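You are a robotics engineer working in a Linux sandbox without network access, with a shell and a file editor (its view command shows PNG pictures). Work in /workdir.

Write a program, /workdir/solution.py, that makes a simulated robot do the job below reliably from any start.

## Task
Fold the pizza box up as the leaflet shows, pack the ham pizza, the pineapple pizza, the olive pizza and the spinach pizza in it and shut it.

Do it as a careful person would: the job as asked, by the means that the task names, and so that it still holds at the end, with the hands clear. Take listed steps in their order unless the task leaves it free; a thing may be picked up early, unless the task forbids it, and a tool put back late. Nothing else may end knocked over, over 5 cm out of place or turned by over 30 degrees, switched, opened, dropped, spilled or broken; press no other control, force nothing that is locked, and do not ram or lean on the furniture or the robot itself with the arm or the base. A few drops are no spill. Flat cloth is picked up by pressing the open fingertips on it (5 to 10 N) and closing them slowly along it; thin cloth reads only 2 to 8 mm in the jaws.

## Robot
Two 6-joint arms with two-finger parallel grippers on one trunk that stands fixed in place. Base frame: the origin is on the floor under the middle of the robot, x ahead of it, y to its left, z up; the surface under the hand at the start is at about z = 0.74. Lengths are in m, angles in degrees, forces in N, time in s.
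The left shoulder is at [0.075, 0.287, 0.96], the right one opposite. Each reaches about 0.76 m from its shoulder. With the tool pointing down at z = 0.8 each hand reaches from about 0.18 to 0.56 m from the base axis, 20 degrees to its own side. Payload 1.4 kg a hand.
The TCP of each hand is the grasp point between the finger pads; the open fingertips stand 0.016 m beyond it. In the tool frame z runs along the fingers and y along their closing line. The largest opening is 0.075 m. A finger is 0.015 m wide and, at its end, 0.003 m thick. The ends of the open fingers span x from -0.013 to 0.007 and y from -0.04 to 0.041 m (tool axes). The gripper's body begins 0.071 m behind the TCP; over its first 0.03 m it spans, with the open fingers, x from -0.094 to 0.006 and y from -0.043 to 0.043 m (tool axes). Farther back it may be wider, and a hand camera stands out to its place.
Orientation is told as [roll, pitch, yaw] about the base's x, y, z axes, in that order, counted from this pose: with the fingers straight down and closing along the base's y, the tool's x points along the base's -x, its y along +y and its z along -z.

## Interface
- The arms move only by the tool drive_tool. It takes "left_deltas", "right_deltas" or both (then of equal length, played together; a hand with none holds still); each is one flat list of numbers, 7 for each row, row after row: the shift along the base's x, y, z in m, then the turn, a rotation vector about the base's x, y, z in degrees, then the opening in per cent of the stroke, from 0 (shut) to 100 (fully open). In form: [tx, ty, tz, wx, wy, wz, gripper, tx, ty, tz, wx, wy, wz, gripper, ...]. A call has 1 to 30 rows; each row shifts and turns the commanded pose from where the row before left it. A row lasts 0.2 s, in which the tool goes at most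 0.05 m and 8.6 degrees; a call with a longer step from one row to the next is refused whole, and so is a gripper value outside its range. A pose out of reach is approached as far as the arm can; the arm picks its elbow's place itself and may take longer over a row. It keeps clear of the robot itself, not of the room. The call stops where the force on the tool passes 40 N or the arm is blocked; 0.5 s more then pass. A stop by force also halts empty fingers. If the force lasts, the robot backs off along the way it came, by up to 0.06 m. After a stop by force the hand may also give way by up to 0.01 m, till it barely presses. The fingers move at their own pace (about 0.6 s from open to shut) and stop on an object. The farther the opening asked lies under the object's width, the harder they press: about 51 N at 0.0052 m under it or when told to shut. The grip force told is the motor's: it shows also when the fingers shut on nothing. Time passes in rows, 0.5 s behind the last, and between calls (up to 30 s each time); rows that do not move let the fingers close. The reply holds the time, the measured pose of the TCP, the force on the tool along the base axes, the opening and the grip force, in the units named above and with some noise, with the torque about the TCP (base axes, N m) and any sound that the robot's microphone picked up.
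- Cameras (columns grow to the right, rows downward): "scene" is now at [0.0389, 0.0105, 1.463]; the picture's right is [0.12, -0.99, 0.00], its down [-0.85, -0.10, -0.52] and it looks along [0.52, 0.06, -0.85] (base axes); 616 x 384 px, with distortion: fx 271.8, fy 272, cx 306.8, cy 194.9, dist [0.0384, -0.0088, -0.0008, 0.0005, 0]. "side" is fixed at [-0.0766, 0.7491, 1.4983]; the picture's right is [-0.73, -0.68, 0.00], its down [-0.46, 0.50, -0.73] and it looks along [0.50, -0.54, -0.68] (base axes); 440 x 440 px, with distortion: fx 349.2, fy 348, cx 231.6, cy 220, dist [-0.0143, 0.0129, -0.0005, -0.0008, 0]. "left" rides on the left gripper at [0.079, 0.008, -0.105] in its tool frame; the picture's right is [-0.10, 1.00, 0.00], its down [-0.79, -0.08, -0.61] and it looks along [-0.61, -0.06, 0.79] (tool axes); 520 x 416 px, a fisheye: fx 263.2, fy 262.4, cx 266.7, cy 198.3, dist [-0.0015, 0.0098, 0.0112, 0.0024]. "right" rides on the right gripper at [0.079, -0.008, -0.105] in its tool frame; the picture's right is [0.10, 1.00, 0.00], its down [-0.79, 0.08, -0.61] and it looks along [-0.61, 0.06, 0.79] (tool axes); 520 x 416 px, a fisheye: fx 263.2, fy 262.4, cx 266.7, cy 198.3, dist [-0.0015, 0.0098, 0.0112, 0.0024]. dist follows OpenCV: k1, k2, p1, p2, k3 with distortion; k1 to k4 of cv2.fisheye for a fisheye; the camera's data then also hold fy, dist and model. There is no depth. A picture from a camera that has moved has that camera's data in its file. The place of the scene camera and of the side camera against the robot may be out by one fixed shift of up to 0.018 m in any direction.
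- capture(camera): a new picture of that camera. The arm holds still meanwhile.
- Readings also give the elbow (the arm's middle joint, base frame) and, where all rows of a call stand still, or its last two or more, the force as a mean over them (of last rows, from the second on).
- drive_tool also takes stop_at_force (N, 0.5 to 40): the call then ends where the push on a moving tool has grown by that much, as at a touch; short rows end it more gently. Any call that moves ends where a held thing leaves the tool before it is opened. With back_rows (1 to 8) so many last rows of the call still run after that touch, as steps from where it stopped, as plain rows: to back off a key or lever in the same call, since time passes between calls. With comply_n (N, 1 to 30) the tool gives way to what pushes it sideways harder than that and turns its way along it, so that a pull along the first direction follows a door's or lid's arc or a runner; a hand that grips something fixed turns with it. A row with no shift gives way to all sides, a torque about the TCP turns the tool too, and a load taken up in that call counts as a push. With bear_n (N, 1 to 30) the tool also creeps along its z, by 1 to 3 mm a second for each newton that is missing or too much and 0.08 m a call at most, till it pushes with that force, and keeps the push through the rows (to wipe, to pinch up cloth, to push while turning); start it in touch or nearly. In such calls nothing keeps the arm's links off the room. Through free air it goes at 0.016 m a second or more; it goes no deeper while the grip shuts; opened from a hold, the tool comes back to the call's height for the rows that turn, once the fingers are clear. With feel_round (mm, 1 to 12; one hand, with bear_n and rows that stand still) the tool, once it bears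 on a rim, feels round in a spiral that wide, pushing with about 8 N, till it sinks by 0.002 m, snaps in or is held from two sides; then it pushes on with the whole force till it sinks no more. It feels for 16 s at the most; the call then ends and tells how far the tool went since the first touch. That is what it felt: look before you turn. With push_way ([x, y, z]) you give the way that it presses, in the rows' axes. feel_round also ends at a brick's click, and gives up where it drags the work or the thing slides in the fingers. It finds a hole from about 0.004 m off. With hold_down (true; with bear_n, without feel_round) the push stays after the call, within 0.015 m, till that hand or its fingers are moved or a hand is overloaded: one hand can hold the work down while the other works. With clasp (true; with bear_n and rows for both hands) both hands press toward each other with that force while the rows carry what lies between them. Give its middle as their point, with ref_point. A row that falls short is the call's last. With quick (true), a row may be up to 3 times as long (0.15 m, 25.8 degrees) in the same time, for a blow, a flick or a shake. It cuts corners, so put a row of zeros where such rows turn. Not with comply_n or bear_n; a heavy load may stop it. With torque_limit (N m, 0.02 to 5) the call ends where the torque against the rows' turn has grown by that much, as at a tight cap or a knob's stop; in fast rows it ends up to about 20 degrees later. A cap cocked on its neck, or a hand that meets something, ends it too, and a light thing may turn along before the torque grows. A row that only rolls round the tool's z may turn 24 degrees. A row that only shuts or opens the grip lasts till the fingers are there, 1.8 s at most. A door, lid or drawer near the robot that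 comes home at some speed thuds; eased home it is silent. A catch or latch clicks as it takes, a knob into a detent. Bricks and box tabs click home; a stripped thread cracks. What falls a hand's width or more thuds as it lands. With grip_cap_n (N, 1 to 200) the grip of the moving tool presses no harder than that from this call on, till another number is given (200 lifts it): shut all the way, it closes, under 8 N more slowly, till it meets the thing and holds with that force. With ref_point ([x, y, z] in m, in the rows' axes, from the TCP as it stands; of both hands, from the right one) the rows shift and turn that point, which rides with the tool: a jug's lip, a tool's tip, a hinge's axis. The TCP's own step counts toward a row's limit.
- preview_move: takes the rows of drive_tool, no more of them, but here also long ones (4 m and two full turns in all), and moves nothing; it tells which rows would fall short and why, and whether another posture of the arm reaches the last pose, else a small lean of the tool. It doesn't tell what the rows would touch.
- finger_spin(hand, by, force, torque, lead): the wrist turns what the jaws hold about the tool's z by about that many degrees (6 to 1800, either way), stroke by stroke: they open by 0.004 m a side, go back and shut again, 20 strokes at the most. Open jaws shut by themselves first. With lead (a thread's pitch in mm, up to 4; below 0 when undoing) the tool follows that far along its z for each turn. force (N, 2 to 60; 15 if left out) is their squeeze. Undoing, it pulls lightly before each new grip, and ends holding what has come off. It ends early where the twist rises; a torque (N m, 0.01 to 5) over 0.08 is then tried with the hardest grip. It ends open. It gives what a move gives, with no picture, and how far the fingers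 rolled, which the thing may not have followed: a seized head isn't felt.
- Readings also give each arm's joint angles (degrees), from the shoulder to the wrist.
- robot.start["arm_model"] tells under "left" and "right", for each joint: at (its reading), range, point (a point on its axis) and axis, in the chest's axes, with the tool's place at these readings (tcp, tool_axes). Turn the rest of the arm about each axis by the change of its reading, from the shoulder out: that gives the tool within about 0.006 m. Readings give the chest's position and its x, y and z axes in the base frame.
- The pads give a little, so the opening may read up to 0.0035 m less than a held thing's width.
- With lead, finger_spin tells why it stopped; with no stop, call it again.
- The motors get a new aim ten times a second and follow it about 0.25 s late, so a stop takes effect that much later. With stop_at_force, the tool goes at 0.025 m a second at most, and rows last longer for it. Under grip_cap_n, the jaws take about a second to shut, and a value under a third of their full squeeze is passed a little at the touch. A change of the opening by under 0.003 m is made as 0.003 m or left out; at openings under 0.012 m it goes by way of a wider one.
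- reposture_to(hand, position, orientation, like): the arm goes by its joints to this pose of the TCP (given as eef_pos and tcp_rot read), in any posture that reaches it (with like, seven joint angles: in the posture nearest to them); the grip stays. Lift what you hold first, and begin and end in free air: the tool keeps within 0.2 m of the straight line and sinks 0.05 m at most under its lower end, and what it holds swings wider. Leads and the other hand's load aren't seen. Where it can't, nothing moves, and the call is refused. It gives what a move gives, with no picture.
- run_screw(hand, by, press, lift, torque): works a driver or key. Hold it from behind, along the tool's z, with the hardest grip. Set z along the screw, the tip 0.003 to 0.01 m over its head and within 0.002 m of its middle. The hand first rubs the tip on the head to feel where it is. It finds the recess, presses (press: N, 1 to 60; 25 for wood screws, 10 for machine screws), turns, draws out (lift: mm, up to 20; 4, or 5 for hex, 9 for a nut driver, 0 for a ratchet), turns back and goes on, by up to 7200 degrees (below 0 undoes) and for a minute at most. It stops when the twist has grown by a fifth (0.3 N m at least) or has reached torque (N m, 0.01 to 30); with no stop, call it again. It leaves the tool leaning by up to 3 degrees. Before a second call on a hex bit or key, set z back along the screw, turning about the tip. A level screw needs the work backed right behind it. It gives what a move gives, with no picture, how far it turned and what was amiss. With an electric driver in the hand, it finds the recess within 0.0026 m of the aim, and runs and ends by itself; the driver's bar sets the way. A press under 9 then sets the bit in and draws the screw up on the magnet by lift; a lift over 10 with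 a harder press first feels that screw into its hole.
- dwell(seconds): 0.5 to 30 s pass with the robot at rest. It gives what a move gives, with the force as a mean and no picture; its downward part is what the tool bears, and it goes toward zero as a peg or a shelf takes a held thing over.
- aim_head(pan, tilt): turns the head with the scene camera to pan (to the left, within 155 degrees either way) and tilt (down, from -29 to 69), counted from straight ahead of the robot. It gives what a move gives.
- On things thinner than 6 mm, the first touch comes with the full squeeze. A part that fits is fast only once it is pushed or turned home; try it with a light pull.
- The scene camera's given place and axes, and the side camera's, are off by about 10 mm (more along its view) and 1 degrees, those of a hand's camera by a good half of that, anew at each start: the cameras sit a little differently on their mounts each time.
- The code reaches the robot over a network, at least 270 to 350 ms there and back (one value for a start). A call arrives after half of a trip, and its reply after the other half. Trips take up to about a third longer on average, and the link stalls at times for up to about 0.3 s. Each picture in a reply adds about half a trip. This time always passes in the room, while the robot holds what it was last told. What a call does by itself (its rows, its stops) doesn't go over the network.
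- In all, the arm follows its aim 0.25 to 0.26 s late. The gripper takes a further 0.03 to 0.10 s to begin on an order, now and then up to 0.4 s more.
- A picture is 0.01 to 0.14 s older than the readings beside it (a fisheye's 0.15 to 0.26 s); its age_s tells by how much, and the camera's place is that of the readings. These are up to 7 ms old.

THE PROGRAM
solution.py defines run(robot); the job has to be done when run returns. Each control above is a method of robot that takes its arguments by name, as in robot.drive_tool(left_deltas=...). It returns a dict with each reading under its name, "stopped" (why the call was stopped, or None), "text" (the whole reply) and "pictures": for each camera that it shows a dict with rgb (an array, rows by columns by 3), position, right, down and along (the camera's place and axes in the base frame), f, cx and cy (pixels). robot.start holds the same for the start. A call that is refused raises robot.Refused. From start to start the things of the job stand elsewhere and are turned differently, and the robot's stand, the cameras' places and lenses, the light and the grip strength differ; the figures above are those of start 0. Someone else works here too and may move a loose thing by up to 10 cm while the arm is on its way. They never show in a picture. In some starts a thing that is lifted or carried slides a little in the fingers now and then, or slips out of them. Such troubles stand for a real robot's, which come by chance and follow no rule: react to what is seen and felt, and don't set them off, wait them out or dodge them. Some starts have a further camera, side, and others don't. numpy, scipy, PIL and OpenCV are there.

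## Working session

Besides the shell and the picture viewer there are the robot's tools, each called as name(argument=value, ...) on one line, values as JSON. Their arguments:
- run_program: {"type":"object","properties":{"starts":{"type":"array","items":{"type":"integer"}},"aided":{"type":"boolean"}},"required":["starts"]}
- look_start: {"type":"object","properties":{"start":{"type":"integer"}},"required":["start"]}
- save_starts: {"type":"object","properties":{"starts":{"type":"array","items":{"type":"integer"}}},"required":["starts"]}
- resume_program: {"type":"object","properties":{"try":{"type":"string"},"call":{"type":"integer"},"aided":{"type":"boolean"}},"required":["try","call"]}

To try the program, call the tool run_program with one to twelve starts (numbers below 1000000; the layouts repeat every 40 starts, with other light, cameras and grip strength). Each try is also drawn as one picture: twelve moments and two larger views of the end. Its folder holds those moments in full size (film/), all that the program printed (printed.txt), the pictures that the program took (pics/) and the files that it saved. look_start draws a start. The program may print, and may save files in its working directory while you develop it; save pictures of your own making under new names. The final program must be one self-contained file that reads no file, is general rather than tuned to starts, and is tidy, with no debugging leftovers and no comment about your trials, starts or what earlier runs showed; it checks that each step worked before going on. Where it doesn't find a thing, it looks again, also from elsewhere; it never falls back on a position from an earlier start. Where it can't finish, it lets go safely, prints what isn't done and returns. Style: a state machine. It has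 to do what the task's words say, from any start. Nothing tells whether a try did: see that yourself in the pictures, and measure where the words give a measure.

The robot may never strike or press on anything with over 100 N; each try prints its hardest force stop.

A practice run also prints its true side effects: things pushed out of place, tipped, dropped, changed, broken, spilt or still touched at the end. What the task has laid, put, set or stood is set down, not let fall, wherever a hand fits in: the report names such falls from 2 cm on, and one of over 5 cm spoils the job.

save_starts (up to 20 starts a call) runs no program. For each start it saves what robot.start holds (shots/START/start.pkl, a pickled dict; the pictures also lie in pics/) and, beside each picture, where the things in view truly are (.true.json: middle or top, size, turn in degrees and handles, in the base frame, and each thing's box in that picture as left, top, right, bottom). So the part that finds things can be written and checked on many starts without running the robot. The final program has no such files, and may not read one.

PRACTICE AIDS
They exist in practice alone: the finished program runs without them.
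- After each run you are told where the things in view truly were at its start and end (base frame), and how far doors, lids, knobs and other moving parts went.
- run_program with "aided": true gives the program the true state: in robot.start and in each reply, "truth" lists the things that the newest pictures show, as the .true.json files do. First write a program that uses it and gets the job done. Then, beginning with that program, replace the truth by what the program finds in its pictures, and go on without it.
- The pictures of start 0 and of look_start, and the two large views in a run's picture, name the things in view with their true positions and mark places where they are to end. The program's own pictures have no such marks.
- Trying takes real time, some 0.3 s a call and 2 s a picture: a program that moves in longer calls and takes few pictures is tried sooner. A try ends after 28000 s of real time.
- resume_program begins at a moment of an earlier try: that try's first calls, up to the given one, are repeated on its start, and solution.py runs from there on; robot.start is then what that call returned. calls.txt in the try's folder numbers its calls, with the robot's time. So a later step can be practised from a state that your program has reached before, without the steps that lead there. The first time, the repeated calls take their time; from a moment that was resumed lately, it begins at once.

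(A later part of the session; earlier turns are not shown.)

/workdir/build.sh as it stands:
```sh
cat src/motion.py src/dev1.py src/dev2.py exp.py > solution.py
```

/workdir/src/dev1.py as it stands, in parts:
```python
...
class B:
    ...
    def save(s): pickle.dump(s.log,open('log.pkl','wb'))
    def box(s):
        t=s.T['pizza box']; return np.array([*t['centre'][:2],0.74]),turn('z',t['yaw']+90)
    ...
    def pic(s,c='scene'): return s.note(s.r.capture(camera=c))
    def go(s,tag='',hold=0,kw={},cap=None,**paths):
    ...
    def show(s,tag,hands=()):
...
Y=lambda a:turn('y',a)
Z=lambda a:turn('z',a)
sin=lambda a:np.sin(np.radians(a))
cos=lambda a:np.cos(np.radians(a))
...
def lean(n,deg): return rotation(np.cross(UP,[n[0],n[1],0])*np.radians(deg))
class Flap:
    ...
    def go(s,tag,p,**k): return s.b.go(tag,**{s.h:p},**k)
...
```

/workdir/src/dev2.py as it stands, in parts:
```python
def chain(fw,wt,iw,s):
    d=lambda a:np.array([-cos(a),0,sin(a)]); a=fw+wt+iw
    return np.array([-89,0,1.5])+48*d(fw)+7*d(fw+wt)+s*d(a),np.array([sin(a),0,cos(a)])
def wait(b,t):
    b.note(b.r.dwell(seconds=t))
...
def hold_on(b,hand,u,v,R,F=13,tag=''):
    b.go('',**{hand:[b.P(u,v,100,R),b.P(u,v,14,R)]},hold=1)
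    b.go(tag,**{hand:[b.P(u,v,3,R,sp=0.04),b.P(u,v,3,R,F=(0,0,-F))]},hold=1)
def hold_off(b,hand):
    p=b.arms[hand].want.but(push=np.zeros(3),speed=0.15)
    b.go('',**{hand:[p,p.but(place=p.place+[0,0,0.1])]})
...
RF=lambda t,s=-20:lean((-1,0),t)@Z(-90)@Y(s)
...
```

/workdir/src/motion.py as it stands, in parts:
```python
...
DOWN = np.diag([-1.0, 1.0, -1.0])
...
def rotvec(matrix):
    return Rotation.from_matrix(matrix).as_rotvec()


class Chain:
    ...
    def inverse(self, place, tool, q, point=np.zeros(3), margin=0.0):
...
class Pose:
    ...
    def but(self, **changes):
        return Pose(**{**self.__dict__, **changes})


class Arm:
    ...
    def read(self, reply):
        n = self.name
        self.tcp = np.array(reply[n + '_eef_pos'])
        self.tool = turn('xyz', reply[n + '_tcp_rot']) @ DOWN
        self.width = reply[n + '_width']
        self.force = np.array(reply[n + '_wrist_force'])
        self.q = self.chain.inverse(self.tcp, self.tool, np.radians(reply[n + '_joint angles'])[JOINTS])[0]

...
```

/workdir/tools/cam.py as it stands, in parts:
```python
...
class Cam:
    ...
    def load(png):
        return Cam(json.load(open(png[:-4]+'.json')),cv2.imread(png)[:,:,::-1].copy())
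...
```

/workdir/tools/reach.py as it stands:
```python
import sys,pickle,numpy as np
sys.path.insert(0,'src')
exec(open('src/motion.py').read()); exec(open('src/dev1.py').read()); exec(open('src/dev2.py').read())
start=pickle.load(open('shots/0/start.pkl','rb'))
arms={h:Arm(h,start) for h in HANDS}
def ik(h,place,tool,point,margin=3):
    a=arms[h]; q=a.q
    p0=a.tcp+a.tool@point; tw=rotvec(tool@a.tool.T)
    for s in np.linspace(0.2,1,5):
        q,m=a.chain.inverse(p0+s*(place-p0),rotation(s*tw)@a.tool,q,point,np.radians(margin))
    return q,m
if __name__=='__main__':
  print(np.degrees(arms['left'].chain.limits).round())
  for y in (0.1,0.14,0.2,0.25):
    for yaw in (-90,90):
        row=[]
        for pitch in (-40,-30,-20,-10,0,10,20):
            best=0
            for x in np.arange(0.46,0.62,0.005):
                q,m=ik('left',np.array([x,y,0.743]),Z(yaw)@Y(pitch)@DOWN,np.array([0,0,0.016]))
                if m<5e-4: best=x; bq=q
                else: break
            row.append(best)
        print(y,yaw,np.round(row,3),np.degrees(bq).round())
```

```bash
cd /workdir && cat > tools/gapcmd.py <<'E'
import sys,pickle,numpy as np
sys.path.insert(0,'tools')
from reach import *
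log=pickle.load(open('runs/%s/log.pkl'%sys.argv[1],'rb'))
a=arms['left']
for i,(r,st) in enumerate(log):
    if 'left_eef_pos' not in r or not isinstance(st['left'],dict): continue
    a.read(r); p,R=st['left']['aim']
    d=np.linalg.norm(p-a.tcp); ang=np.degrees(np.linalg.norm(rotvec(R@a.tool.T)))
    if d>float(sys.argv[2]) or r.get('stopped'):
        q,_=a.chain.inverse(p,R,a.q)
        print(i,'%.3f %.0f'%(d,ang),np.degrees(q-a.q).round(1),a.tcp,r.get('stopped'))
E
python3 tools/gapcmd.py 055_start0 0.085 | cut -c1-200 | tail -50
```

```text
49 0.085 17 [ 0.1  6.2  3.2  1.1 13.5 -3.3] [0.3158 0.0768 0.7588] None
50 0.088 18 [-0.1  5.5  3.2  3.  14.9 -3.4] [0.317  0.0713 0.7576] None
52 0.100 20 [-1.1  6.2  3.2  3.6 16.7 -4.9] [0.3176 0.0679 0.7601] None
53 0.095 20 [-0.8  5.8  3.1  3.6 16.4 -4.2] [0.3173 0.0717 0.7568] None
55 0.105 21 [-1.6  6.3  3.6  3.6 17.2 -5.6] [0.3182 0.0635 0.7628] None
56 0.096 20 [-0.8  5.8  3.1  3.8 16.3 -4.4] [0.3178 0.0713 0.7565] None
58 0.104 21 [-1.6  6.2  3.5  3.8 16.8 -5.5] [0.3185 0.0643 0.7616] None
59 0.098 20 [-1.   5.9  3.1  4.  16.5 -4.4] [0.3183 0.0694 0.7576] None
68 0.089 16 [  0.5   6.1   0.7 -17.2  -9.4   5.4] [0.3717 0.2121 0.7643] None
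69 0.086 18 [  0.5   4.7   0.8 -16.9 -11.    4.5] [0.3717 0.2162 0.7584] None
74 0.091 17 [  1.8   6.   -0.2 -16.7  -8.2   7. ] [0.3727 0.1961 0.7658] None
75 0.116 24 [  1.3   5.2  -0.3 -22.7 -12.4   5.9] [0.3719 0.1923 0.7643] None
76 0.116 25 [  1.1   5.   -0.2 -22.9 -12.7   5.7] [0.3718 0.1922 0.7641] None
78 0.115 25 [  1.    4.9  -0.2 -22.8 -12.7   5.7] [0.3718 0.1918 0.7636] None
83 0.096 17 [-1.8  6.9  3.7 -0.8 14.4 -5.6] [0.3466 0.0889 0.7645] None
84 0.107 24 [-1.5  6.1  2.2  1.6 22.5 -5.4] [0.3481 0.0926 0.7628] None
85 0.106 24 [-1.3  6.   2.1  1.8 22.7 -5.4] [0.3484 0.093  0.7625] None
87 0.106 24 [-1.2  5.9  2.2  1.8 22.7 -5.3] [0.3484 0.0936 0.7621] None
174 0.105 21 [ -0.7   4.2  -1.4 -22.7   2.1  -4.3] [0.2743 0.1648 0.7719] None
180 0.098 20 [ -0.6   4.3  -0.7 -21.8   2.5  -3.9] [0.2901 0.1639 0.7674] None
181 0.111 23 [ -0.6   4.2  -1.2 -24.2   2.3  -4.7] [0.3042 0.1644 0.7578] None
182 0.112 23 [ -0.4   3.9  -0.9 -24.7   2.7  -4.2] [0.304  0.1644 0.7578] None
215 0.009 2 [-0.7  1.4 -0.9  1.9  0.4 -0.8] [0.34   0.1544 0.7899] stopped in row 3 (left hand): the held thing left the tool; the commanded pose is now the measured one
218 0.011 3 [-0.8  1.  -0.6  2.3  0.3 -0.4] [0.3588 0.1576 0.7885] stopped in row 4 (left hand): the held thing left the tool; the commanded pose is now the measured one
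242 0.019 3 [ 0.1  2.7  0.7 -0.9 -0.7  1. ] [0.3494 0.2026 0.7581] stopped in row 5 (left hand): the held thing left the tool; the commanded pose is now the measured one
247 0.030 4 [-0.1  4.3  1.2 -1.4  0.9 -0.1] [0.3503 0.1896 0.7647] stopped in row 4 (left hand): the held thing left the tool; the commanded pose is now the measured one
297 0.096 14 [  1.9   7.    0.3 -14.6  -9.6   5.5] [0.4399 0.2151 0.767 ] None
303 0.097 17 [  1.    5.8   1.6 -16.1 -11.4   5.8] [0.4428 0.1923 0.7564] None
304 0.097 17 [  0.9   5.6   1.9 -16.3 -11.7   5.7] [0.4428 0.1923 0.7564] None
309 0.087 8 [-1.1  7.9  4.  -5.   3.7 -0.8] [0.4349 0.0357 0.7564] None
316 0.096 14 [-1.9  6.   4.1  0.1 10.9 -4.3] [0.4356 0.0504 0.7656] None
320 0.109 17 [-2.   6.7  4.1  0.5 13.7 -5.3] [0.4404 0.0625 0.7668] None
325 0.090 14 [-1.2  6.   3.2  0.  11.8 -3.7] [0.4388 0.0817 0.7582] None
326 0.113 19 [-1.1  7.7  3.2  0.  16.4 -4.6] [0.4372 0.0865 0.7548] None
327 0.113 19 [-1.   7.6  3.2  0.2 16.9 -4.4] [0.4378 0.0864 0.7552] None
333 0.113 15 [ 0.1  8.9  4.7  1.8 -0.5 -0.8] [0.5349 0.1458 0.7546] None
334 0.108 16 [ 0.1  8.8  3.8  3.2 -1.1 -0.5] [0.5349 0.1461 0.7543] None
335 0.107 15 [-0.1  9.   3.3  3.1 -1.3 -0.8] [0.5353 0.1458 0.754 ] None
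336 0.105 14 [-0.1  8.4  4.4  1.6 -1.3 -1. ] [0.536  0.1462 0.7533] None
337 0.104 14 [-0.2  8.3  4.6  1.  -1.5 -1. ] [0.5371 0.1458 0.7532] None
338 0.104 14 [-0.2  8.7  3.9  1.1 -1.6 -1.2] [0.5387 0.1457 0.754 ] None
339 0.095 13 [-0.   6.9  4.9  1.4 -1.7 -0.6] [0.5366 0.1446 0.7536] None
340 0.168 30 [ 0.8  7.5  5.6 16.2 -3.   2. ] [0.5281 0.144  0.7699] stopped in row 5 (left hand): the arm was blocked (hand on something outside); the commanded pose is now the measured one
342 0.089 11 [ 0.5  6.7  4.7 -0.2  0.3  0.5] [0.5337 0.1412 0.7543] None
343 0.090 11 [ 0.6  6.1  5.8 -0.5  0.3  0.6] [0.5301 0.1418 0.754 ] None
344 0.192 33 [ 0.7  8.   6.9 18.2 -4.   2.9] [0.5076 0.1415 0.7696] stopped in row 6 (left hand): the arm was blocked; the commanded pose is now the measured one
346 0.102 13 [ 1.1  7.6  5.8 -0.6  0.5  1.3] [0.515  0.1422 0.753 ] None
348 0.128 22 [ 0.7  5.8  6.2  9.1 -1.8  2.9] [0.488  0.1426 0.7578] None
349 0.176 32 [ 0.7  6.3  6.6 18.3 -4.9  3.7] [0.4848 0.1406 0.7638] stopped in row 5 (left hand): the arm was blocked; the commanded pose is now the measured one
350 0.206 38 [ 0.5  7.8  6.6 22.8 -7.3  5.2] [0.4783 0.1417 0.7583] stopped in row 7 (left hand): the arm was blocked; the commanded pose is now the measured one
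```

```bash
cd /workdir
cat >> src/dev2.py <<'E'
def on_lid(Bw,L,s,n,v=0):
    """Point s along the lid from its hinge, n off its inner face."""
    t=Bw+L
    return np.array([89+48*cos(Bw)+s*cos(t)-n*sin(t),v,1.5+48*sin(Bw)+s*sin(t)+n*cos(t)]),np.array([-sin(t),0,cos(t)])
def slide(b,u,du,R=np.eye(3),v=0,F=14):
    P=b.P; s=np.sign(du)
    b.go('',left=[P(u,v,100,R),P(u,v,8,R),P(u,v,3,R,F=(0,0,-F))],hold=1)
    b.go('drag',left=[P(u,v,3,R,F=(5*s,0,-F)),P(u+du+5*s,v,3,R,F=(5*s,0,-F),sp=0.05)],hold=1)
    b.go('up',left=[P(u+du,v,3,R),P(u+du,v,100,R)])
    b.frame=b.box()
def back_up(b,t=10):
    P=b.P
    def G(th,gap=3,load=1,dn=0,**k):
        p,n=on_lid(min(th,90),max(th-90,0)+0,113,16+dn,91)
        return P(*p,Y(np.interp(th,[0,100],[-12,-72])),gap,F=load*1.2*n*(th>0),**k)
    b.go('',left=[G(0,40,dn=70),G(0,40)],hold=1)
    hold_on(b,'right',45,-40,lean((0,-1),30),13,'hold')
    b.go('pinch',left=G(0,grip=True),cap=12,hold=4)
    b.go('45',left=[G(a,grip=True,sp=0.1) for a in (15,30,45)])
    b.go('100',left=[G(a,grip=True,sp=0.1) for a in (60,75,90,100)],hold=2)
    wait(b,t); b.show('held',['left'])
    b.go('back',left=[G(a,grip=True,load=0,sp=0.1) for a in (85,70,55)],hold=1)
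    b.go('open',left=[G(55,30,0),G(55,30,0,dn=60)],cap=200)
    hold_off(b,'right')
E
cat > exp.py <<'E'
def run(robot):
    b=B(robot,('055_start0',355)); b.frame=b.box(); P=b.P
    b.strict=False
    slide(b,170,125,Y(-10))
    back_up(b)
    b.go('away',left=P(50,300,240),right=P(0,-250,200),hold=2); b.pic(); b.show('end')
    b.go('look',left=P(60,170,130,lean((0,1),60)@Z(-90),75),hold=2); b.pic('left')
    b.save()
E
sh build.sh
```

```text
(no output)
```

resume_program(try="055_start0", call=355, aided=true)

```text
start 0: the program ran to its end; ended at 1135 s after 17 calls; force stops 1, the hardest at 40 N; side effects: none; picture: runs/056_start0/film.png
truly, at the start (base frame, m): pizza box middle [0.373, 0.142, 0.741], turned -92.0 degrees; ham pizza middle [0.41, -0.065, 0.759], turned 70.0 degrees; pizza box inside top [0.374, 0.142, 0.743], turned -92.0 degrees; pineapple pizza middle [0.379, -0.15, 0.759], turned 140.0 degrees; olive pizza middle [0.494, -0.096, 0.759], turned -150.0 degrees; spinach pizza middle [0.463, -0.181, 0.759], turned -80.0 degrees; small beech board middle [0.437, -0.123, 0.745], turned 70.0 degrees; pizza box right front ear middle [0.254, 0.028, 0.741], turned to -0.0 degrees (shut 90.0, open 0.0); pizza box front wall middle [0.26, 0.146, 0.741], turned to -0.0 degrees (shut 90.0, open 0.0); pizza box wall top middle [0.232, 0.147, 0.741], turned to -0.0 degrees (shut 90.0, open 0.0); pizza box inner wall middle [0.205, 0.148, 0.741], turned to 0.0 degrees (shut 90.0, open 0.0); pizza box right side middle [0.369, 0.024, 0.741], turned to 0.0 degrees (shut 90.0, open 0.0); pizza box left front ear middle [0.262, 0.264, 0.741], turned to -0.0 degrees (shut 90.0, open 0.0); pizza box left side middle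 [0.376, 0.261, 0.741], turned to 0.0 degrees (shut 90.0, open 0.0); napkin middle [0.536, -0.398, 0.759], its own corners [[0.519, -0.476, 0.741], [0.457, -0.378, 0.741], [0.627, -0.301, 0.741], [0.66, -0.479, 0.741]], 32% lying open; pizza box right back ear middle [0.482, 0.021, 0.741], turned to 0.0 degrees (shut 90.0, open 0.0)
truly, at the end (base frame, m): pizza box middle [0.25, 0.118, 0.741], turned -88.0 degrees; ham pizza middle [0.41, -0.067, 0.759], turned 70.0 degrees; pizza box inside top [0.252, 0.118, 0.743], turned -88.0 degrees; pineapple pizza middle [0.379, -0.151, 0.759], turned 140.0 degrees; olive pizza middle [0.494, -0.097, 0.759], turned -150.0 degrees; spinach pizza middle [0.464, -0.182, 0.759], turned -80.0 degrees; pizza box left side middle [0.247, 0.212, 0.766], turned to 89.2 degrees (shut 90.0, open 0.0); pizza box left back ear middle [0.332, 0.188, 0.766], turned to 93.0 degrees (shut 90.0, open 0.0); pizza box left lid wing middle [0.437, 0.213, 0.827], turned to 92.1 degrees (shut 90.0, open 0.0); pizza box wall top middle [0.164, 0.115, 0.79], turned to 87.3 degrees (shut 90.0, open 0.0); pizza box back wall middle [0.362, 0.122, 0.749], turned to 18.7 degrees (shut 90.0, open 0.0); pizza box right side middle [0.254, 0.024, 0.766], turned to 90.3 degrees (shut 90.0, open 0.0); pizza box inner wall middle [0.168, 0.115, 0.766], turned to 91.9 degrees (shut 90.0, open 0.0); pizza box front wall middle [0.161, 0.115, 0.766], turned to 89.4 degrees (shut 90.0, open 0.0); pizza box lid middle [0.449, 0.125, 0.811], turned to 21.3 degrees (shut 90.0, open 0.0); pizza box right back ear middle [0.34, 0.054, 0.765], turned to 85.7 degrees (shut 90.0, open 0.0)
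truly, parts that move: pizza box right front ear turns from 90 (shut) to 0 (open) degrees: -0 at the start, -0 to -0 on the way, -0 at the end; pizza box front wall turns from 90 (shut) to 0 (open) degrees: -0 at the start, -0 to 89.4 on the way, 89.4 at the end; pizza box wall top turns from 90 (shut) to 0 (open) degrees: -0 at the start, -0 to 87.3 on the way, 87.3 at the end; pizza box inner wall turns from 90 (shut) to 0 (open) degrees: 0 at the start, 0 to 91.9 on the way, 91.9 at the end; pizza box right side turns from 90 (shut) to 0 (open) degrees: 0 at the start, 0 to 91.6 on the way, 90.3 at the end; pizza box left front ear turns from 90 (shut) to 0 (open) degrees: -0 at the start, -0 to -0 on the way, -0 at the end; pizza box left side turns from 90 (shut) to 0 (open) degrees: 0 at the start, 0 to 89.2 on the way, 89.2 at the end; pizza box right back ear turns from 90 (shut) to 0 (open) degrees: 0 at the start, 0 to 92.2 on the way, 85.7 at the end
STOP stopped in row 12 (left hand): the force on the tool passed its limit at 40 N (the readings are from after the stop); the commanded pose is now the measured one []
357 drag L[157 6 3] e[0 0 0] F[-5 2 -2] M[0 0 0] w0/2 | 219 134 742 -1 fw=89 iw=91 lbe=93 lfe=90 llw=92 ls=89 flap=73 rbe=92 rfe=90 rlw=94 rs=89 wt=88 
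358 up L[256 6 97] e[-3 2 -3] F[2 0 2] M[1 1 -1] w0/0 | 230 133 742 -1  
STOP None ["right hand out of reach, approached as far as the arm can: row 3 (row 3: the arm would meet the robot's body; short by 0.016 m and 3.0 degrees)"]
361 hold R[44 -37 14] e[0 0 0] F[4 5 -11] M[3 4 2] w0/39 | 230 133 741 -1 rbe=77 rs=92 
362 pinch L[251 89 13] e[2 -1 -4] F[4 -2 -2] M[0 -1 -1] w16/0 | 231 134 741 -1  
363 45 L[192 84 113] e[-7 4 -13] F[-8 0 3] M[0 0 1] w3/14 | 227 134 744 2 bw=14 llw=88 lid=38 rbe=75 rs=89 
STOP None ["left hand out of reach, approached as far as the arm can: row 9 (row 9: the arm would meet the robot's body; short by 0.006 m and 1.0 degrees)"]
364 100 L[94 83 151] e[0 0 0] F[-14 -5 2] M[2 -2 -1] w4/13 MISS 0.046 | 239 151 745 16 bw=49 llw=85 lid=44 flap=72 rbe=86 rlw=32 ['the right forearm leant on something, up to 16 N']
365 held L[93 83 150] e[-1 0 0] F[-12 -5 1] M[2 -1 -1] w4/12 MISS 0.046 | 239 151 744 16 rlw=29 ['the right forearm leant on something, up to 10 N']
366 back L[153 85 138] e[-1 -12 -4] F[5 -3 2] M[-3 2 -2] w3/10 | 250 119 743 2 bw=31 llw=86 lid=38 flap=66 rbe=85 rlw=53 rs=90 ['the right forearm leant on something, up to 9 N']
367 open L[108 65 185] e[4 -35 8] F[-4 1 -2] M[0 1 1] w30/0 | 250 118 741 2 bw=19 llw=92 lid=21 rbe=86 
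369 away L[42 282 241] e[-4 -30 1] F[5 4 5] M[0 1 0] w0/39 R[-33 -257 177] e[0 -23 -23] F[-4 -4 -2] M[-1 0 1] w0/39 | 250 118 741 2  
370 end | 250 118 741 2  
371 look L[28 153 136] e[-22 -29 6] F[5 2 0] M[-1 0 0] w75/0 MISS 0.046 | 250 118 741 2
```

```bash
cd /workdir
python3 - <<'E'
s=open('/workdir/src/dev2.py').read()
s=s.replace("""def slide(b,u,du,R=np.eye(3),v=0,F=14):""","""def slide(b,u,du,R=np.eye(3),v=0,F=9):""")
s=s.replace("""[P(u,v,3,R,F=(5*s,0,-F)),P(u+du+5*s,v,3,R,F=(5*s,0,-F),sp=0.05)]""","""[P(u,v,3,R,F=(0.6*F*s,0,-F)),P(u+du+5*s,v,3,R,F=(0.6*F*s,0,-F),sp=0.05)]""")
open('/workdir/src/dev2.py','w').write(s)
E
cat > exp.py <<'E'
def run(robot):
    b=B(robot,('055_start0',355)); b.frame=b.box(); P=b.P
    b.strict=False
    slide(b,170,125,Y(-10))
    if b.frame[0][0]<0.29: slide(b,170,1000*(0.315-b.frame[0][0]),Y(-15))
    b.strict=True
    back_up(b)
    b.go('away',left=P(50,300,240),right=P(0,-250,200),hold=2); b.pic(); b.show('end')
    b.save()
E
sh build.sh
```

```text
(no output)
```

resume_program(try="055_start0", call=355, aided=true)

```text
start 0: the program ran to its end; ended at 1133 s after 15 calls; force stops 0; side effects: none; picture: runs/057_start0/film.png
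truly, at the start (base frame, m): pizza box middle [0.373, 0.142, 0.741], turned -92.0 degrees; ham pizza middle [0.41, -0.065, 0.759], turned 70.0 degrees; pizza box inside top [0.374, 0.142, 0.743], turned -92.0 degrees; pineapple pizza middle [0.379, -0.15, 0.759], turned 140.0 degrees; olive pizza middle [0.494, -0.096, 0.759], turned -150.0 degrees; spinach pizza middle [0.463, -0.181, 0.759], turned -80.0 degrees; small beech board middle [0.437, -0.123, 0.745], turned 70.0 degrees; pizza box right front ear middle [0.254, 0.028, 0.741], turned to -0.0 degrees (shut 90.0, open 0.0); pizza box front wall middle [0.26, 0.146, 0.741], turned to -0.0 degrees (shut 90.0, open 0.0); pizza box wall top middle [0.232, 0.147, 0.741], turned to -0.0 degrees (shut 90.0, open 0.0); pizza box inner wall middle [0.205, 0.148, 0.741], turned to 0.0 degrees (shut 90.0, open 0.0); pizza box right side middle [0.369, 0.024, 0.741], turned to 0.0 degrees (shut 90.0, open 0.0); pizza box left front ear middle [0.262, 0.264, 0.741], turned to -0.0 degrees (shut 90.0, open 0.0); pizza box left side middle [0.376, 0.261, 0.741], turned to 0.0 degrees (shut 90.0, open 0.0); napkin middle [0.536, -0.398, 0.759], its own corners [[0.519, -0.476, 0.741], [0.457, -0.378, 0.741], [0.627, -0.301, 0.741], [0.66, -0.479, 0.741]], 32% lying open; pizza box right back ear middle [0.482, 0.021, 0.741], turned to 0.0 degrees (shut 90.0, open 0.0)
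truly, at the end (base frame, m): pizza box middle [0.313, 0.128, 0.741], turned -83.0 degrees; ham pizza middle [0.41, -0.067, 0.759], turned 70.0 degrees; pizza box inside top [0.315, 0.128, 0.743], turned -83.0 degrees; pineapple pizza middle [0.379, -0.151, 0.759], turned 140.0 degrees; olive pizza middle [0.494, -0.097, 0.759], turned -150.0 degrees; spinach pizza middle [0.464, -0.182, 0.759], turned -80.0 degrees; pizza box right side middle [0.325, 0.034, 0.766], turned to 88.7 degrees (shut 90.0, open 0.0); small beech board middle [0.437, -0.124, 0.745], turned 70.0 degrees; pizza box right front ear middle [0.236, 0.052, 0.766], turned to 89.6 degrees (shut 90.0, open 0.0); pizza box left lid wing middle [0.498, 0.242, 0.811], turned to 87.3 degrees (shut 90.0, open 0.0); pizza box right back ear middle [0.414, 0.071, 0.766], turned to 74.7 degrees (shut 90.0, open 0.0); pizza box wall top middle [0.228, 0.117, 0.79], turned to 80.2 degrees (shut 90.0, open 0.0); pizza box left side middle [0.301, 0.221, 0.766], turned to 89.2 degrees (shut 90.0, open 0.0); pizza box left back ear middle [0.388, 0.205, 0.766], turned to 93.1 degrees (shut 90.0, open 0.0); pizza box right lid wing middle [0.522, 0.056, 0.81], turned to 65.7 degrees (shut 90.0, open 0.0); pizza box inner wall middle [0.231, 0.117, 0.767], turned to 98.8 degrees (shut 90.0, open 0.0)
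truly, parts that move: pizza box right front ear turns from 90 (shut) to 0 (open) degrees: -0 at the start, -0 to 89.6 on the way, 89.6 at the end; pizza box front wall turns from 90 (shut) to 0 (open) degrees: -0 at the start, -0 to 89.5 on the way, 89.5 at the end; pizza box wall top turns from 90 (shut) to 0 (open) degrees: -0 at the start, -0 to 80.2 on the way, 80.2 at the end; pizza box inner wall turns from 90 (shut) to 0 (open) degrees: 0 at the start, 0 to 98.8 on the way, 98.8 at the end; pizza box right side turns from 90 (shut) to 0 (open) degrees: 0 at the start, 0 to 91.6 on the way, 88.7 at the end; pizza box left front ear turns from 90 (shut) to 0 (open) degrees: -0 at the start, -0 to -0 on the way, -0 at the end; pizza box left side turns from 90 (shut) to 0 (open) degrees: 0 at the start, 0 to 89.2 on the way, 89.2 at the end; pizza box right back ear turns from 90 (shut) to 0 (open) degrees: 0 at the start, 0 to 92 on the way, 74.7 at the end
357 drag L[169 11 3] e[0 -6 0] F[14 -1 -14] M[0 -1 -1] w0/36 | 324 125 741 -3 fw=89 iw=91 lbe=93 lfe=90 llw=92 ls=89 flap=72 rbe=92 rfe=90 rlw=94 rs=89 wt=88 
358 up L[163 12 88] e[-2 -4 -12] F[1 -1 3] M[1 1 0] w0/36 | 324 125 742 -3  
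361 hold R[47 -40 9] e[2 0 6] F[5 4 -20] M[4 9 2] w0/39 | 324 125 746 -3 bw=3 rbe=76 rs=92 
362 pinch L[237 92 4] e[-12 1 -14] F[7 0 -2] M[0 1 0] w3/11 | 325 125 746 -3 llw=87 
363 45 L[193 84 102] e[-16 6 -24] F[-7 1 4] M[0 0 0] w3/12 | 315 117 747 3 bw=16 llw=82 lid=34 rbe=77 rs=89 
364 100 L[139 81 130] e[-12 16 -28] F[-6 4 2] M[-3 -3 0] w3/11 | 284 82 751 30 bw=19 llw=56 lid=65 flap=49 rlw=42 rs=88 
365 held L[138 80 131] e[-12 17 -27] F[-4 2 1] M[-2 -2 0] w3/11 | 285 83 751 30 rbe=78 
366 back L[187 73 121] e[-12 21 -22] F[6 -4 1] M[-1 1 -1] w3/11 | 309 124 756 9 bw=13 llw=78 lid=43 flap=57 rbe=75 rlw=66 rs=89 
367 open L[142 64 173] e[-2 0 -4] F[-5 1 -1] M[1 1 1] w30/0 | 313 129 749 7 bw=5 llw=87 lid=30 flap=58 rbe=72 
369 away L[104 285 228] e[-8 3 -12] F[8 3 5] M[1 1 -1] w0/40 R[-31 -249 202] e[2 1 2] F[-5 -3 -1] M[-1 0 0] w0/39 | 313 128 741 7 rbe=75 
370 end | 313 128 741 7 fw=90 wt=80
```

```bash
cd /workdir && sed -i "s/hold_on(b,'right',45,-40/hold_on(b,'right',12,-35/" src/dev2.py
cat > exp.py <<'E'
def run(robot):
    b=B(robot,('057_start0',358)); b.frame=b.box(); P=b.P
    back_up(b)
    b.go('away',left=P(50,300,240),right=P(0,-250,200),hold=2); b.pic(); b.show('end')
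    b.save()
E
sh build.sh
```

```text
(no output)
```

resume_program(try="057_start0", call=358, aided=true)

```text
start 0: the program ran to its end; ended at 1134 s after 12 calls; force stops 0; side effects: none; picture: runs/058_start0/film.png
truly, at the start (base frame, m): pizza box middle [0.373, 0.142, 0.741], turned -92.0 degrees; ham pizza middle [0.41, -0.065, 0.759], turned 70.0 degrees; pizza box inside top [0.374, 0.142, 0.743], turned -92.0 degrees; pineapple pizza middle [0.379, -0.15, 0.759], turned 140.0 degrees; olive pizza middle [0.494, -0.096, 0.759], turned -150.0 degrees; spinach pizza middle [0.463, -0.181, 0.759], turned -80.0 degrees; small beech board middle [0.437, -0.123, 0.745], turned 70.0 degrees; pizza box right front ear middle [0.254, 0.028, 0.741], turned to -0.0 degrees (shut 90.0, open 0.0); pizza box front wall middle [0.26, 0.146, 0.741], turned to -0.0 degrees (shut 90.0, open 0.0); pizza box wall top middle [0.232, 0.147, 0.741], turned to -0.0 degrees (shut 90.0, open 0.0); pizza box inner wall middle [0.205, 0.148, 0.741], turned to 0.0 degrees (shut 90.0, open 0.0); pizza box right side middle [0.369, 0.024, 0.741], turned to 0.0 degrees (shut 90.0, open 0.0); pizza box left front ear middle [0.262, 0.264, 0.741], turned to -0.0 degrees (shut 90.0, open 0.0); pizza box left side middle [0.376, 0.261, 0.741], turned to 0.0 degrees (shut 90.0, open 0.0); napkin middle [0.536, -0.398, 0.759], its own corners [[0.519, -0.476, 0.741], [0.457, -0.378, 0.741], [0.627, -0.301, 0.741], [0.66, -0.479, 0.741]], 32% lying open; pizza box right back ear middle [0.482, 0.021, 0.741], turned to 0.0 degrees (shut 90.0, open 0.0)
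truly, at the end (base frame, m): pizza box middle [0.315, 0.124, 0.741], turned -85.0 degrees; ham pizza middle [0.41, -0.067, 0.759], turned 70.0 degrees; pizza box inside top [0.317, 0.124, 0.743], turned -85.0 degrees; pineapple pizza middle [0.379, -0.151, 0.759], turned 140.0 degrees; olive pizza middle [0.494, -0.097, 0.759], turned -150.0 degrees; spinach pizza middle [0.464, -0.182, 0.759], turned -80.0 degrees; pizza box right side middle [0.323, 0.03, 0.766], turned to 89.0 degrees (shut 90.0, open 0.0); small beech board middle [0.437, -0.124, 0.745], turned 70.0 degrees; pizza box right front ear middle [0.235, 0.052, 0.766], turned to 89.6 degrees (shut 90.0, open 0.0); pizza box left lid wing middle [0.504, 0.229, 0.826], turned to 89.7 degrees (shut 90.0, open 0.0); pizza box right back ear middle [0.405, 0.064, 0.766], turned to 92.0 degrees (shut 90.0, open 0.0); pizza box right lid wing middle [0.523, 0.037, 0.821], turned to 43.0 degrees (shut 90.0, open 0.0); pizza box wall top middle [0.23, 0.117, 0.79], turned to 86.9 degrees (shut 90.0, open 0.0); pizza box left side middle [0.307, 0.218, 0.766], turned to 89.2 degrees (shut 90.0, open 0.0); pizza box inner wall middle [0.233, 0.117, 0.766], turned to 92.2 degrees (shut 90.0, open 0.0); pizza box left back ear middle [0.394, 0.198, 0.766], turned to 93.1 degrees (shut 90.0, open 0.0)
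truly, parts that move: pizza box right front ear turns from 90 (shut) to 0 (open) degrees: -0 at the start, -0 to 89.6 on the way, 89.6 at the end; pizza box front wall turns from 90 (shut) to 0 (open) degrees: -0 at the start, -0 to 89.4 on the way, 89.4 at the end; pizza box wall top turns from 90 (shut) to 0 (open) degrees: -0 at the start, -0 to 86.9 on the way, 86.9 at the end; pizza box inner wall turns from 90 (shut) to 0 (open) degrees: 0 at the start, 0 to 92.2 on the way, 92.2 at the end; pizza box right side turns from 90 (shut) to 0 (open) degrees: 0 at the start, 0 to 89.1 on the way, 89 at the end; pizza box left front ear turns from 90 (shut) to 0 (open) degrees: -0 at the start, -0 to -0 on the way, -0 at the end; pizza box left side turns from 90 (shut) to 0 (open) degrees: 0 at the start, 0 to 89.2 on the way, 89.2 at the end; pizza box right back ear turns from 90 (shut) to 0 (open) degrees: 0 at the start, 0 to 92 on the way, 92 at the end
361 hold R[8 -38 1] e[-3 -3 -2] F[-1 1 -17] M[0 1 0] w0/39 | 325 125 741 -3 fw=89 iw=91 lbe=93 lfe=90 llw=92 ls=89 flap=72 rbe=92 rfe=90 rlw=94 rs=89 wt=88 
362 pinch L[239 92 4] e[-10 1 -13] F[-8 0 -4] M[0 -1 0] w3/13 | 325 125 741 -3 llw=87 
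363 45 L[184 87 112] e[-9 0 -14] F[-7 1 1] M[0 0 2] w3/14 | 324 126 741 -2 bw=44 lid=5 
364 100 L[110 78 156] e[4 17 -2] F[-13 0 1] M[-2 -3 0] w3/13 | 296 127 748 15 bw=76 llw=76 lid=6 rlw=20 ['the right forearm leant on something, up to 9 N']
365 held L[109 78 157] e[3 17 -1] F[-10 -1 1] M[-2 -2 0] w3/13 | 295 127 748 15 llw=75 ['the right forearm leant on something, up to 7 N']
366 back L[179 84 123] e[-10 17 -19] F[7 -3 3] M[1 2 -3] w3/13 | 315 124 745 5 bw=50 llw=85 rlw=43 lid=0 ['the right forearm leant on something, up to 6 N']
367 open L[138 75 173] e[-1 1 -4] F[-5 -1 0] M[0 1 1] w30/0 | 315 124 741 5 bw=31 llw=90 
369 away L[93 293 228] e[-8 2 -12] F[9 3 5] M[0 1 -1] w0/40 R[-24 -246 202] e[1 1 2] F[3 0 4] M[-1 1 1] w0/39 | 315 124 741 5  
370 end | 315 124 741 5 wt=87
```

```bash
cd /workdir && sed -i "s/hold_on(b,'right',12,-35,lean((0,-1),30),13/hold_on(b,'right',-40,-45,lean((-1,0),8)@Z(90)@Y(-27),13/" src/dev2.py
sh build.sh; python3 - <<'E'
import sys; sys.path.insert(0,'/workdir/tools')
from reach import *
R=lean((-1,0),8)@Z(90)@Y(-27)
print((R@DOWN).round(2))
for x in (0.27,0.3,0.33):
  for y in (0.08,0.13,0.18,0.22):
    q,m=ik('right',np.array([x,y,0.743]),R@DOWN,np.array([0,0,0.016])); print(x,y,np.degrees(q).round(),round(m,4))
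E
```

```text
[[ 0.06 -0.99  0.12]
 [-0.89  0.    0.45]
 [-0.45 -0.14 -0.88]]
0.27 0.08 [ 61.  36. 114.   2.  84. -29.] 0.0
0.27 0.13 [ 64.  43. 101.   8.  85. -26.] 0.0
0.27 0.18 [ 67.  51.  85.  16.  86. -24.] 0.0
0.27 0.22 [ 69.  59.  69.  24.  87. -22.] 0.0
0.3 0.08 [ 57.  39. 109.   5.  82. -33.] 0.0001
0.3 0.13 [ 61.  46.  96.  11.  84. -29.] 0.0
0.3 0.18 [ 64.  54.  80.  19.  85. -27.] 0.0
0.3 0.22 [ 66.  62.  63.  27.  86. -25.] 0.0
0.33 0.08 [ 54.  41. 104.   8.  80. -36.] 0.0001
0.33 0.13 [ 58.  48.  90.  14.  82. -32.] 0.0
0.33 0.18 [ 61.  57.  74.  22.  83. -30.] 0.0
0.33 0.22 [ 63.  66.  56.  31.  84. -28.] 0.0
```

resume_program(try="057_start0", call=358, aided=true)

```text
start 0: the program ran to its end; ended at 1136 s after 12 calls; force stops 0; side effects: none; picture: runs/059_start0/film.png
truly, at the start (base frame, m): pizza box middle [0.373, 0.142, 0.741], turned -92.0 degrees; ham pizza middle [0.41, -0.065, 0.759], turned 70.0 degrees; pizza box inside top [0.374, 0.142, 0.743], turned -92.0 degrees; pineapple pizza middle [0.379, -0.15, 0.759], turned 140.0 degrees; olive pizza middle [0.494, -0.096, 0.759], turned -150.0 degrees; spinach pizza middle [0.463, -0.181, 0.759], turned -80.0 degrees; small beech board middle [0.437, -0.123, 0.745], turned 70.0 degrees; pizza box right front ear middle [0.254, 0.028, 0.741], turned to -0.0 degrees (shut 90.0, open 0.0); pizza box front wall middle [0.26, 0.146, 0.741], turned to -0.0 degrees (shut 90.0, open 0.0); pizza box wall top middle [0.232, 0.147, 0.741], turned to -0.0 degrees (shut 90.0, open 0.0); pizza box inner wall middle [0.205, 0.148, 0.741], turned to 0.0 degrees (shut 90.0, open 0.0); pizza box right side middle [0.369, 0.024, 0.741], turned to 0.0 degrees (shut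 90.0, open 0.0); pizza box left front ear middle [0.262, 0.264, 0.741], turned to -0.0 degrees (shut 90.0, open 0.0); pizza box left side middle [0.376, 0.261, 0.741], turned to 0.0 degrees (shut 90.0, open 0.0); napkin middle [0.536, -0.398, 0.759], its own corners [[0.519, -0.476, 0.741], [0.457, -0.378, 0.741], [0.627, -0.301, 0.741], [0.66, -0.479, 0.741]], 32% lying open; pizza box right back ear middle [0.482, 0.021, 0.741], turned to 0.0 degrees (shut 90.0, open 0.0)
truly, at the end (base frame, m): pizza box middle [0.321, 0.129, 0.741], turned -90.0 degrees; ham pizza middle [0.41, -0.067, 0.759], turned 70.0 degrees; pizza box inside top [0.323, 0.129, 0.743], turned -90.0 degrees; pineapple pizza middle [0.379, -0.151, 0.759], turned 140.0 degrees; olive pizza middle [0.494, -0.097, 0.759], turned -150.0 degrees; spinach pizza middle [0.464, -0.182, 0.759], turned -80.0 degrees; small beech board middle [0.437, -0.124, 0.745], turned 70.0 degrees; pizza box right side middle [0.321, 0.035, 0.766], turned to 89.1 degrees (shut 90.0, open 0.0); pizza box right front ear middle [0.235, 0.064, 0.766], turned to 89.6 degrees (shut 90.0, open 0.0); pizza box right lid wing middle [0.503, 0.04, 0.841], turned to 94.0 degrees (shut 90.0, open 0.0); pizza box right back ear middle [0.406, 0.061, 0.766], turned to 92.0 degrees (shut 90.0, open 0.0); pizza box left lid wing middle [0.504, 0.218, 0.841], turned to 88.1 degrees (shut 90.0, open 0.0); pizza box left side middle [0.322, 0.223, 0.766], turned to 89.2 degrees (shut 90.0, open 0.0); pizza box wall top middle [0.235, 0.129, 0.79], turned to 87.7 degrees (shut 90.0, open 0.0); pizza box left back ear middle [0.406, 0.196, 0.766], turned to 93.1 degrees (shut 90.0, open 0.0); box leaflet middle [0.638, 0.548, 0.873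], turned -75.0 degrees
truly, parts that move: pizza box right front ear turns from 90 (shut) to 0 (open) degrees: -0 at the start, -0 to 89.6 on the way, 89.6 at the end; pizza box front wall turns from 90 (shut) to 0 (open) degrees: -0 at the start, -0 to 89.4 on the way, 89.4 at the end; pizza box wall top turns from 90 (shut) to 0 (open) degrees: -0 at the start, -0 to 87.7 on the way, 87.7 at the end; pizza box inner wall turns from 90 (shut) to 0 (open) degrees: 0 at the start, 0 to 0 on the way, 0 at the end; pizza box right side turns from 90 (shut) to 0 (open) degrees: 0 at the start, 0 to 89.1 on the way, 89.1 at the end; pizza box left front ear turns from 90 (shut) to 0 (open) degrees: -0 at the start, -0 to -0 on the way, -0 at the end; pizza box left side turns from 90 (shut) to 0 (open) degrees: 0 at the start, 0 to 89.2 on the way, 89.2 at the end; pizza box right back ear turns from 90 (shut) to 0 (open) degrees: 0 at the start, 0 to 92 on the way, 92 at the end
361 hold R[-43 -47 5] e[-2 -2 2] F[1 0 -19] M[1 0 1] w0/39 | 325 125 741 -3 fw=89 iw=91 lbe=93 lfe=90 llw=92 ls=89 flap=72 rbe=92 rfe=90 rlw=94 rs=89 wt=88 
362 pinch L[239 91 4] e[-10 0 -13] F[-4 0 -3] M[0 0 0] w3/8 | 325 125 741 -3 llw=87 
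363 45 L[183 88 111] e[-10 2 -15] F[-7 1 1] M[0 0 2] w3/8 | 324 127 741 -2 bw=43 lid=8 
364 100 L[72 86 144] e[-8 19 -14] F[-5 -4 -1] M[0 0 0] w3/8 | 310 138 742 6 bw=91 llw=84 lid=5 flap=69 
365 held L[71 87 144] e[-8 19 -14] F[-4 -4 -1] M[1 0 1] w3/8 | 310 138 742 6  
366 back L[164 88 125] e[-12 10 -17] F[7 -2 1] M[0 1 -1] w3/8 | 321 129 741 0 bw=54 llw=88 lid=4 
367 open L[125 81 174] e[-1 0 -3] F[-5 0 -1] M[1 1 1] w30/0 | 321 129 741 0 bw=39 lid=0 
369 away L[60 295 228] e[-8 2 -12] F[8 3 5] M[0 0 -1] w0/39 R[-8 -254 199] e[2 0 -1] F[7 3 3] M[0 1 -1] w0/39 | 321 129 741 0  
370 end | 321 129 741 0
```

```bash
cd /workdir
cat >> src/dev2.py <<'E'
def shut(b,B0,tuck=True,v=0,pitch=-15):
    P=b.P
    def H(th,dz=0,du=0,load=1):
        c,n=on_lid(th,0,168,-2,v)
        return P(*(c+[du,0,-24+dz]),RF(0,pitch),75,1,F=load*1.0*n,sp=0.1)
    def K(th,tilt,gap,F=1.5,Bw=90,s=None):
        c,n=on_lid(Bw,th-Bw,s or np.interp(th,[90,130],[145,120]),-3,v)
        return P(*c,RF(tilt,pitch),gap,1,F=F*n,sp=0.08)
    b.go('',left=[H(B0,90,12,0),H(B0,0,12,0)],hold=1)
    hold_on(b,'right',-40,-45,lean((-1,0),8)@Z(90)@Y(-27),13,'hold')
    b.go('70',left=[H(a) for a in (B0,55,70)])
    b.go('100',left=[H(85),K(100,0,75)],hold=1)
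    hold_off(b,'right'); b.go('',right=P(-40,-220,130,Z(90)@Y(-20)))
    b.go('130',left=[K(115,0,75),K(130,0,75)]); b.frame=b.box()
    b.go('150',left=[K(140,5,75),K(150,10,75)],hold=1); b.frame=b.box(); b.pic('left')
    return K
E
cat > exp.py <<'E'
def run(robot):
    b=B(robot,('059_start0',370)); b.frame=b.box(); P=b.P
    b.strict=False
    K=shut(b,39)
    b.go('160',left=[K(158,19,60),K(160,19,46)],hold=2); b.pic('left'); b.show('')
    b.go('168',left=[K(168,23,48)],hold=2); b.pic('left'); b.show('')
    b.go('172',left=[K(172,18,48)],hold=2); b.pic('left'); b.show('')
    b.go('175',left=[K(173,14,62),K(175,5,75)],hold=2)
    b.go('180',left=[K(180,0,75,4)],hold=2)
    b.go('180',left=[K(180,0,75,8)],hold=2)
    wait(b,10); b.pic('left'); b.show('held')
    p=K(180,0,75,0)
    b.go('off',left=[p,p.but(place=p.place+[0,0,0.12])],hold=2)
    b.go('away',left=P(50,300,240),hold=2); b.pic(); b.show('end')
    wait(b,10); b.pic(); b.show('end')
    b.save()
E
sh build.sh
```

```text
(no output)
```

resume_program(try="059_start0", call=370, aided=true)

```text
start 0: the program ran to its end; ended at 1201 s after 26 calls; force stops 0; side effects: none; picture: runs/060_start0/film.png
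truly, at the start (base frame, m): pizza box middle [0.373, 0.142, 0.741], turned -92.0 degrees; ham pizza middle [0.41, -0.065, 0.759], turned 70.0 degrees; pizza box inside top [0.374, 0.142, 0.743], turned -92.0 degrees; pineapple pizza middle [0.379, -0.15, 0.759], turned 140.0 degrees; olive pizza middle [0.494, -0.096, 0.759], turned -150.0 degrees; spinach pizza middle [0.463, -0.181, 0.759], turned -80.0 degrees; small beech board middle [0.437, -0.123, 0.745], turned 70.0 degrees; pizza box right front ear middle [0.254, 0.028, 0.741], turned to -0.0 degrees (shut 90.0, open 0.0); pizza box front wall middle [0.26, 0.146, 0.741], turned to -0.0 degrees (shut 90.0, open 0.0); pizza box wall top middle [0.232, 0.147, 0.741], turned to -0.0 degrees (shut 90.0, open 0.0); pizza box inner wall middle [0.205, 0.148, 0.741], turned to 0.0 degrees (shut 90.0, open 0.0); pizza box right side middle [0.369, 0.024, 0.741], turned to 0.0 degrees (shut 90.0, open 0.0); pizza box left front ear middle [0.262, 0.264, 0.741], turned to -0.0 degrees (shut 90.0, open 0.0); pizza box left side middle [0.376, 0.261, 0.741], turned to 0.0 degrees (shut 90.0, open 0.0); napkin middle [0.536, -0.398, 0.759], its own corners [[0.519, -0.476, 0.741], [0.457, -0.378, 0.741], [0.627, -0.301, 0.741], [0.66, -0.479, 0.741]], 32% lying open; pizza box right back ear middle [0.482, 0.021, 0.741], turned to 0.0 degrees (shut 90.0, open 0.0)
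truly, at the end (base frame, m): pizza box middle [0.179, 0.03, 0.741], turned -67.0 degrees; ham pizza middle [0.41, -0.067, 0.759], turned 70.0 degrees; pizza box inside top [0.181, 0.03, 0.743], turned -67.0 degrees; pineapple pizza middle [0.379, -0.151, 0.759], turned 140.0 degrees; olive pizza middle [0.494, -0.097, 0.759], turned -150.0 degrees; spinach pizza middle [0.464, -0.182, 0.759], turned -80.0 degrees; pizza box right side middle [0.215, -0.057, 0.766], turned to 89.1 degrees (shut 90.0, open 0.0); pizza box right back ear middle [0.283, 0.0, 0.766], turned to 91.9 degrees (shut 90.0, open 0.0); pizza box right lid wing middle [0.379, 0.018, 0.843], turned to 93.9 degrees (shut 90.0, open 0.0); small beech board middle [0.437, -0.124, 0.745], turned 70.0 degrees; pizza box back wall middle [0.278, 0.071, 0.757], turned to 40.4 degrees (shut 90.0, open 0.0); pizza box front wall middle [0.097, -0.005, 0.766], turned to 89.4 degrees (shut 90.0, open 0.0); pizza box left side middle [0.142, 0.117, 0.766], turned to 89.2 degrees (shut 90.0, open 0.0); pizza box lid middle [0.354, 0.103, 0.827], turned to -0.2 degrees (shut 90.0, open 0.0); pizza box left lid wing middle [0.31, 0.183, 0.843], turned to 88.1 degrees (shut 90.0, open 0.0); pizza box left back ear middle [0.231, 0.124, 0.766], turned to 92.9 degrees (shut 90.0, open 0.0)
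truly, parts that move: pizza box right front ear turns from 90 (shut) to 0 (open) degrees: -0 at the start, -0 to -0 on the way, -0 at the end; pizza box front wall turns from 90 (shut) to 0 (open) degrees: -0 at the start, -0 to 89.4 on the way, 89.4 at the end; pizza box wall top turns from 90 (shut) to 0 (open) degrees: -0 at the start, -0 to 87.7 on the way, 86.5 at the end; pizza box inner wall turns from 90 (shut) to 0 (open) degrees: 0 at the start, 0 to 0 on the way, 0 at the end; pizza box right side turns from 90 (shut) to 0 (open) degrees: 0 at the start, 0 to 89.1 on the way, 89.1 at the end; pizza box left front ear turns from 90 (shut) to 0 (open) degrees: -0 at the start, -0 to -0 on the way, -0 at the end; pizza box left side turns from 90 (shut) to 0 (open) degrees: 0 at the start, 0 to 89.2 on the way, 89.2 at the end; pizza box right back ear turns from 90 (shut) to 0 (open) degrees: 0 at the start, 0 to 92 on the way, 91.9 at the end
ed as far as the arm can: row 3 (row 3: the arm would meet the other arm; short by 0.025 m and 4.0 degrees)']
378 130 L[212 12 170] e[29 -13 27] F[-11 1 -11] M[1 3 0] w75/0 | 178 31 741 24 bw=49 lid=3 flap=115 wt=87 
STOP None ["left hand out of reach, approached as far as the arm can: row 12 (row 12: the arm would meet the robot's body; short by 0.016 m and 2.0 degrees)"]
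379 150 L[-47 16 121] e[0 0 0] F[-2 -7 -1] M[0 -2 1] w75/0 | 179 30 741 23 bw=40 wt=86 lid=0 
STOP None ["left hand out of reach, approached as far as the arm can: row 1 (row 1: the arm would meet the robot's body; short by 0.016 m and 7.0 degrees)"]
381 160 L[-49 15 121] e[0 0 0] F[-2 -6 0] M[-1 -1 1] w70/0 | 179 30 741 23  
382  | 179 30 741 23  
STOP None ["left hand out of reach, approached as far as the arm can: row 1 (row 1: the arm would meet the robot's body; short by 0.019 m and 7.0 degrees)"]
383 168 L[-49 15 121] e[0 0 0] F[-1 -4 2] M[-1 0 1] w47/0 | 179 30 741 23  
384  | 179 30 741 23  
STOP None ["left hand out of reach, approached as far as the arm can: row 1 (row 1: the arm would meet the robot's body; short by 0.021 m and 5.0 degrees)"]
385 172 L[-49 14 121] e[0 0 0] F[-2 -3 0] M[-1 0 1] w47/0 | 179 30 741 23  
386  | 179 30 741 23  
STOP None ["left hand out of reach, approached as far as the arm can: row 1 (row 1: the arm would meet the robot's body; short by 0.022 m and 5.0 degrees)"]
387 175 L[-49 14 121] e[0 0 0] F[-1 -5 0] M[-1 0 1] w52/0 | 179 30 741 23  
STOP None ["left hand out of reach, approached as far as the arm can: row 1 (row 1: the arm would meet the robot's body; short by 0.022 m and 2.0 degrees)"]
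388 180 L[-49 14 121] e[0 0 0] F[-1 -5 0] M[-1 0 1] w75/0 | 179 30 741 23  
STOP None ["left hand out of reach, approached as far as the arm can: row 1 (row 1: the arm would meet the robot's body; short by 0.024 m and 2.0 degrees)"]
389 180 L[-49 14 121] e[0 0 0] F[-2 -4 1] M[0 0 0] w75/0 | 179 30 741 23  
391 held | 179 30 741 23  
STOP None ["left hand out of reach, approached as far as the arm can: row 1 (row 1: the arm would meet the robot's body; short by 0.021 m and 1.0 degrees)"]
392 off L[-49 13 122] e[0 0 0] F[-1 -4 0] M[0 0 1] w75/0 | 179 30 741 23  
STOP None ["left hand out of reach, approached as far as the arm can: row 10 (row 10: the arm would meet the robot's body; short by 0.004 m and 1.0 degrees)"]
393 away L[23 206 205] e[0 0 0] F[1 0 5] M[0 1 -1] w21/0 MISS 0.033 | 179 30 741 23  
394 end | 179 30 741 23 flap=74 
396 end | 179 30 741 23
```

```bash
cd /workdir && head -12 runs/060_start0/printed.txt | cut -c1-330
```

```text
373 hold R[-31 -48 5] e[-2 -3 2] F[2 2 -19] M[1 0 1] w0/39 | 310 129 741 0 bw=36 fw=89 iw=91 lbe=93 lfe=90 llw=88 ls=89 flap=69 rbe=92 rfe=90 rlw=94 rs=89 wt=88 
374 70 L[162 4 166] e[-13 4 -14] F[-8 1 -2] M[0 -1 0] w75/0 | 310 129 741 0 bw=68 lid=3 flap=66 
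375 100 L[84 6 182] e[5 6 -5] F[-11 -1 -5] M[4 -5 1] w75/0 | 310 129 741 0 bw=88 lid=6 ['the right forearm leant on something, up to 6 N']
STOP None ['right hand out of reach, approached as far as the arm can: row 3 (row 3: the arm would meet the other arm; short by 0.025 m and 4.0 degrees)']
378 130 L[212 12 170] e[29 -13 27] F[-11 1 -11] M[1 3 0] w75/0 | 178 31 741 24 bw=49 lid=3 flap=115 wt=87 
STOP None ["left hand out of reach, approached as far as the arm can: row 12 (row 12: the arm would meet the robot's body; short by 0.016 m and 2.0 degrees)"]
379 150 L[-47 16 121] e[0 0 0] F[-2 -7 -1] M[0 -2 1] w75/0 | 179 30 741 23 bw=40 wt=86 lid=0 
STOP None ["left hand out of reach, approached as far as the arm can: row 1 (row 1: the arm would meet the robot's body; short by 0.016 m and 7.0 degrees)"]
381 160 L[-49 15 121] e[0 0 0] F[-2 -6 0] M[-1 -1 1] w70/0 | 179 30 741 23  
382  | 179 30 741 23  
STOP None ["left hand out of reach, approached as far as the arm can: row 1 (row 1: the arm would meet the robot's body; short by 0.019 m and 7.0 degrees)"]
383 168 L[-49 15 121] e[0 0 0] F[-1 -4 2] M[-1 0 1] w47/0 | 179 30 741 23  
```

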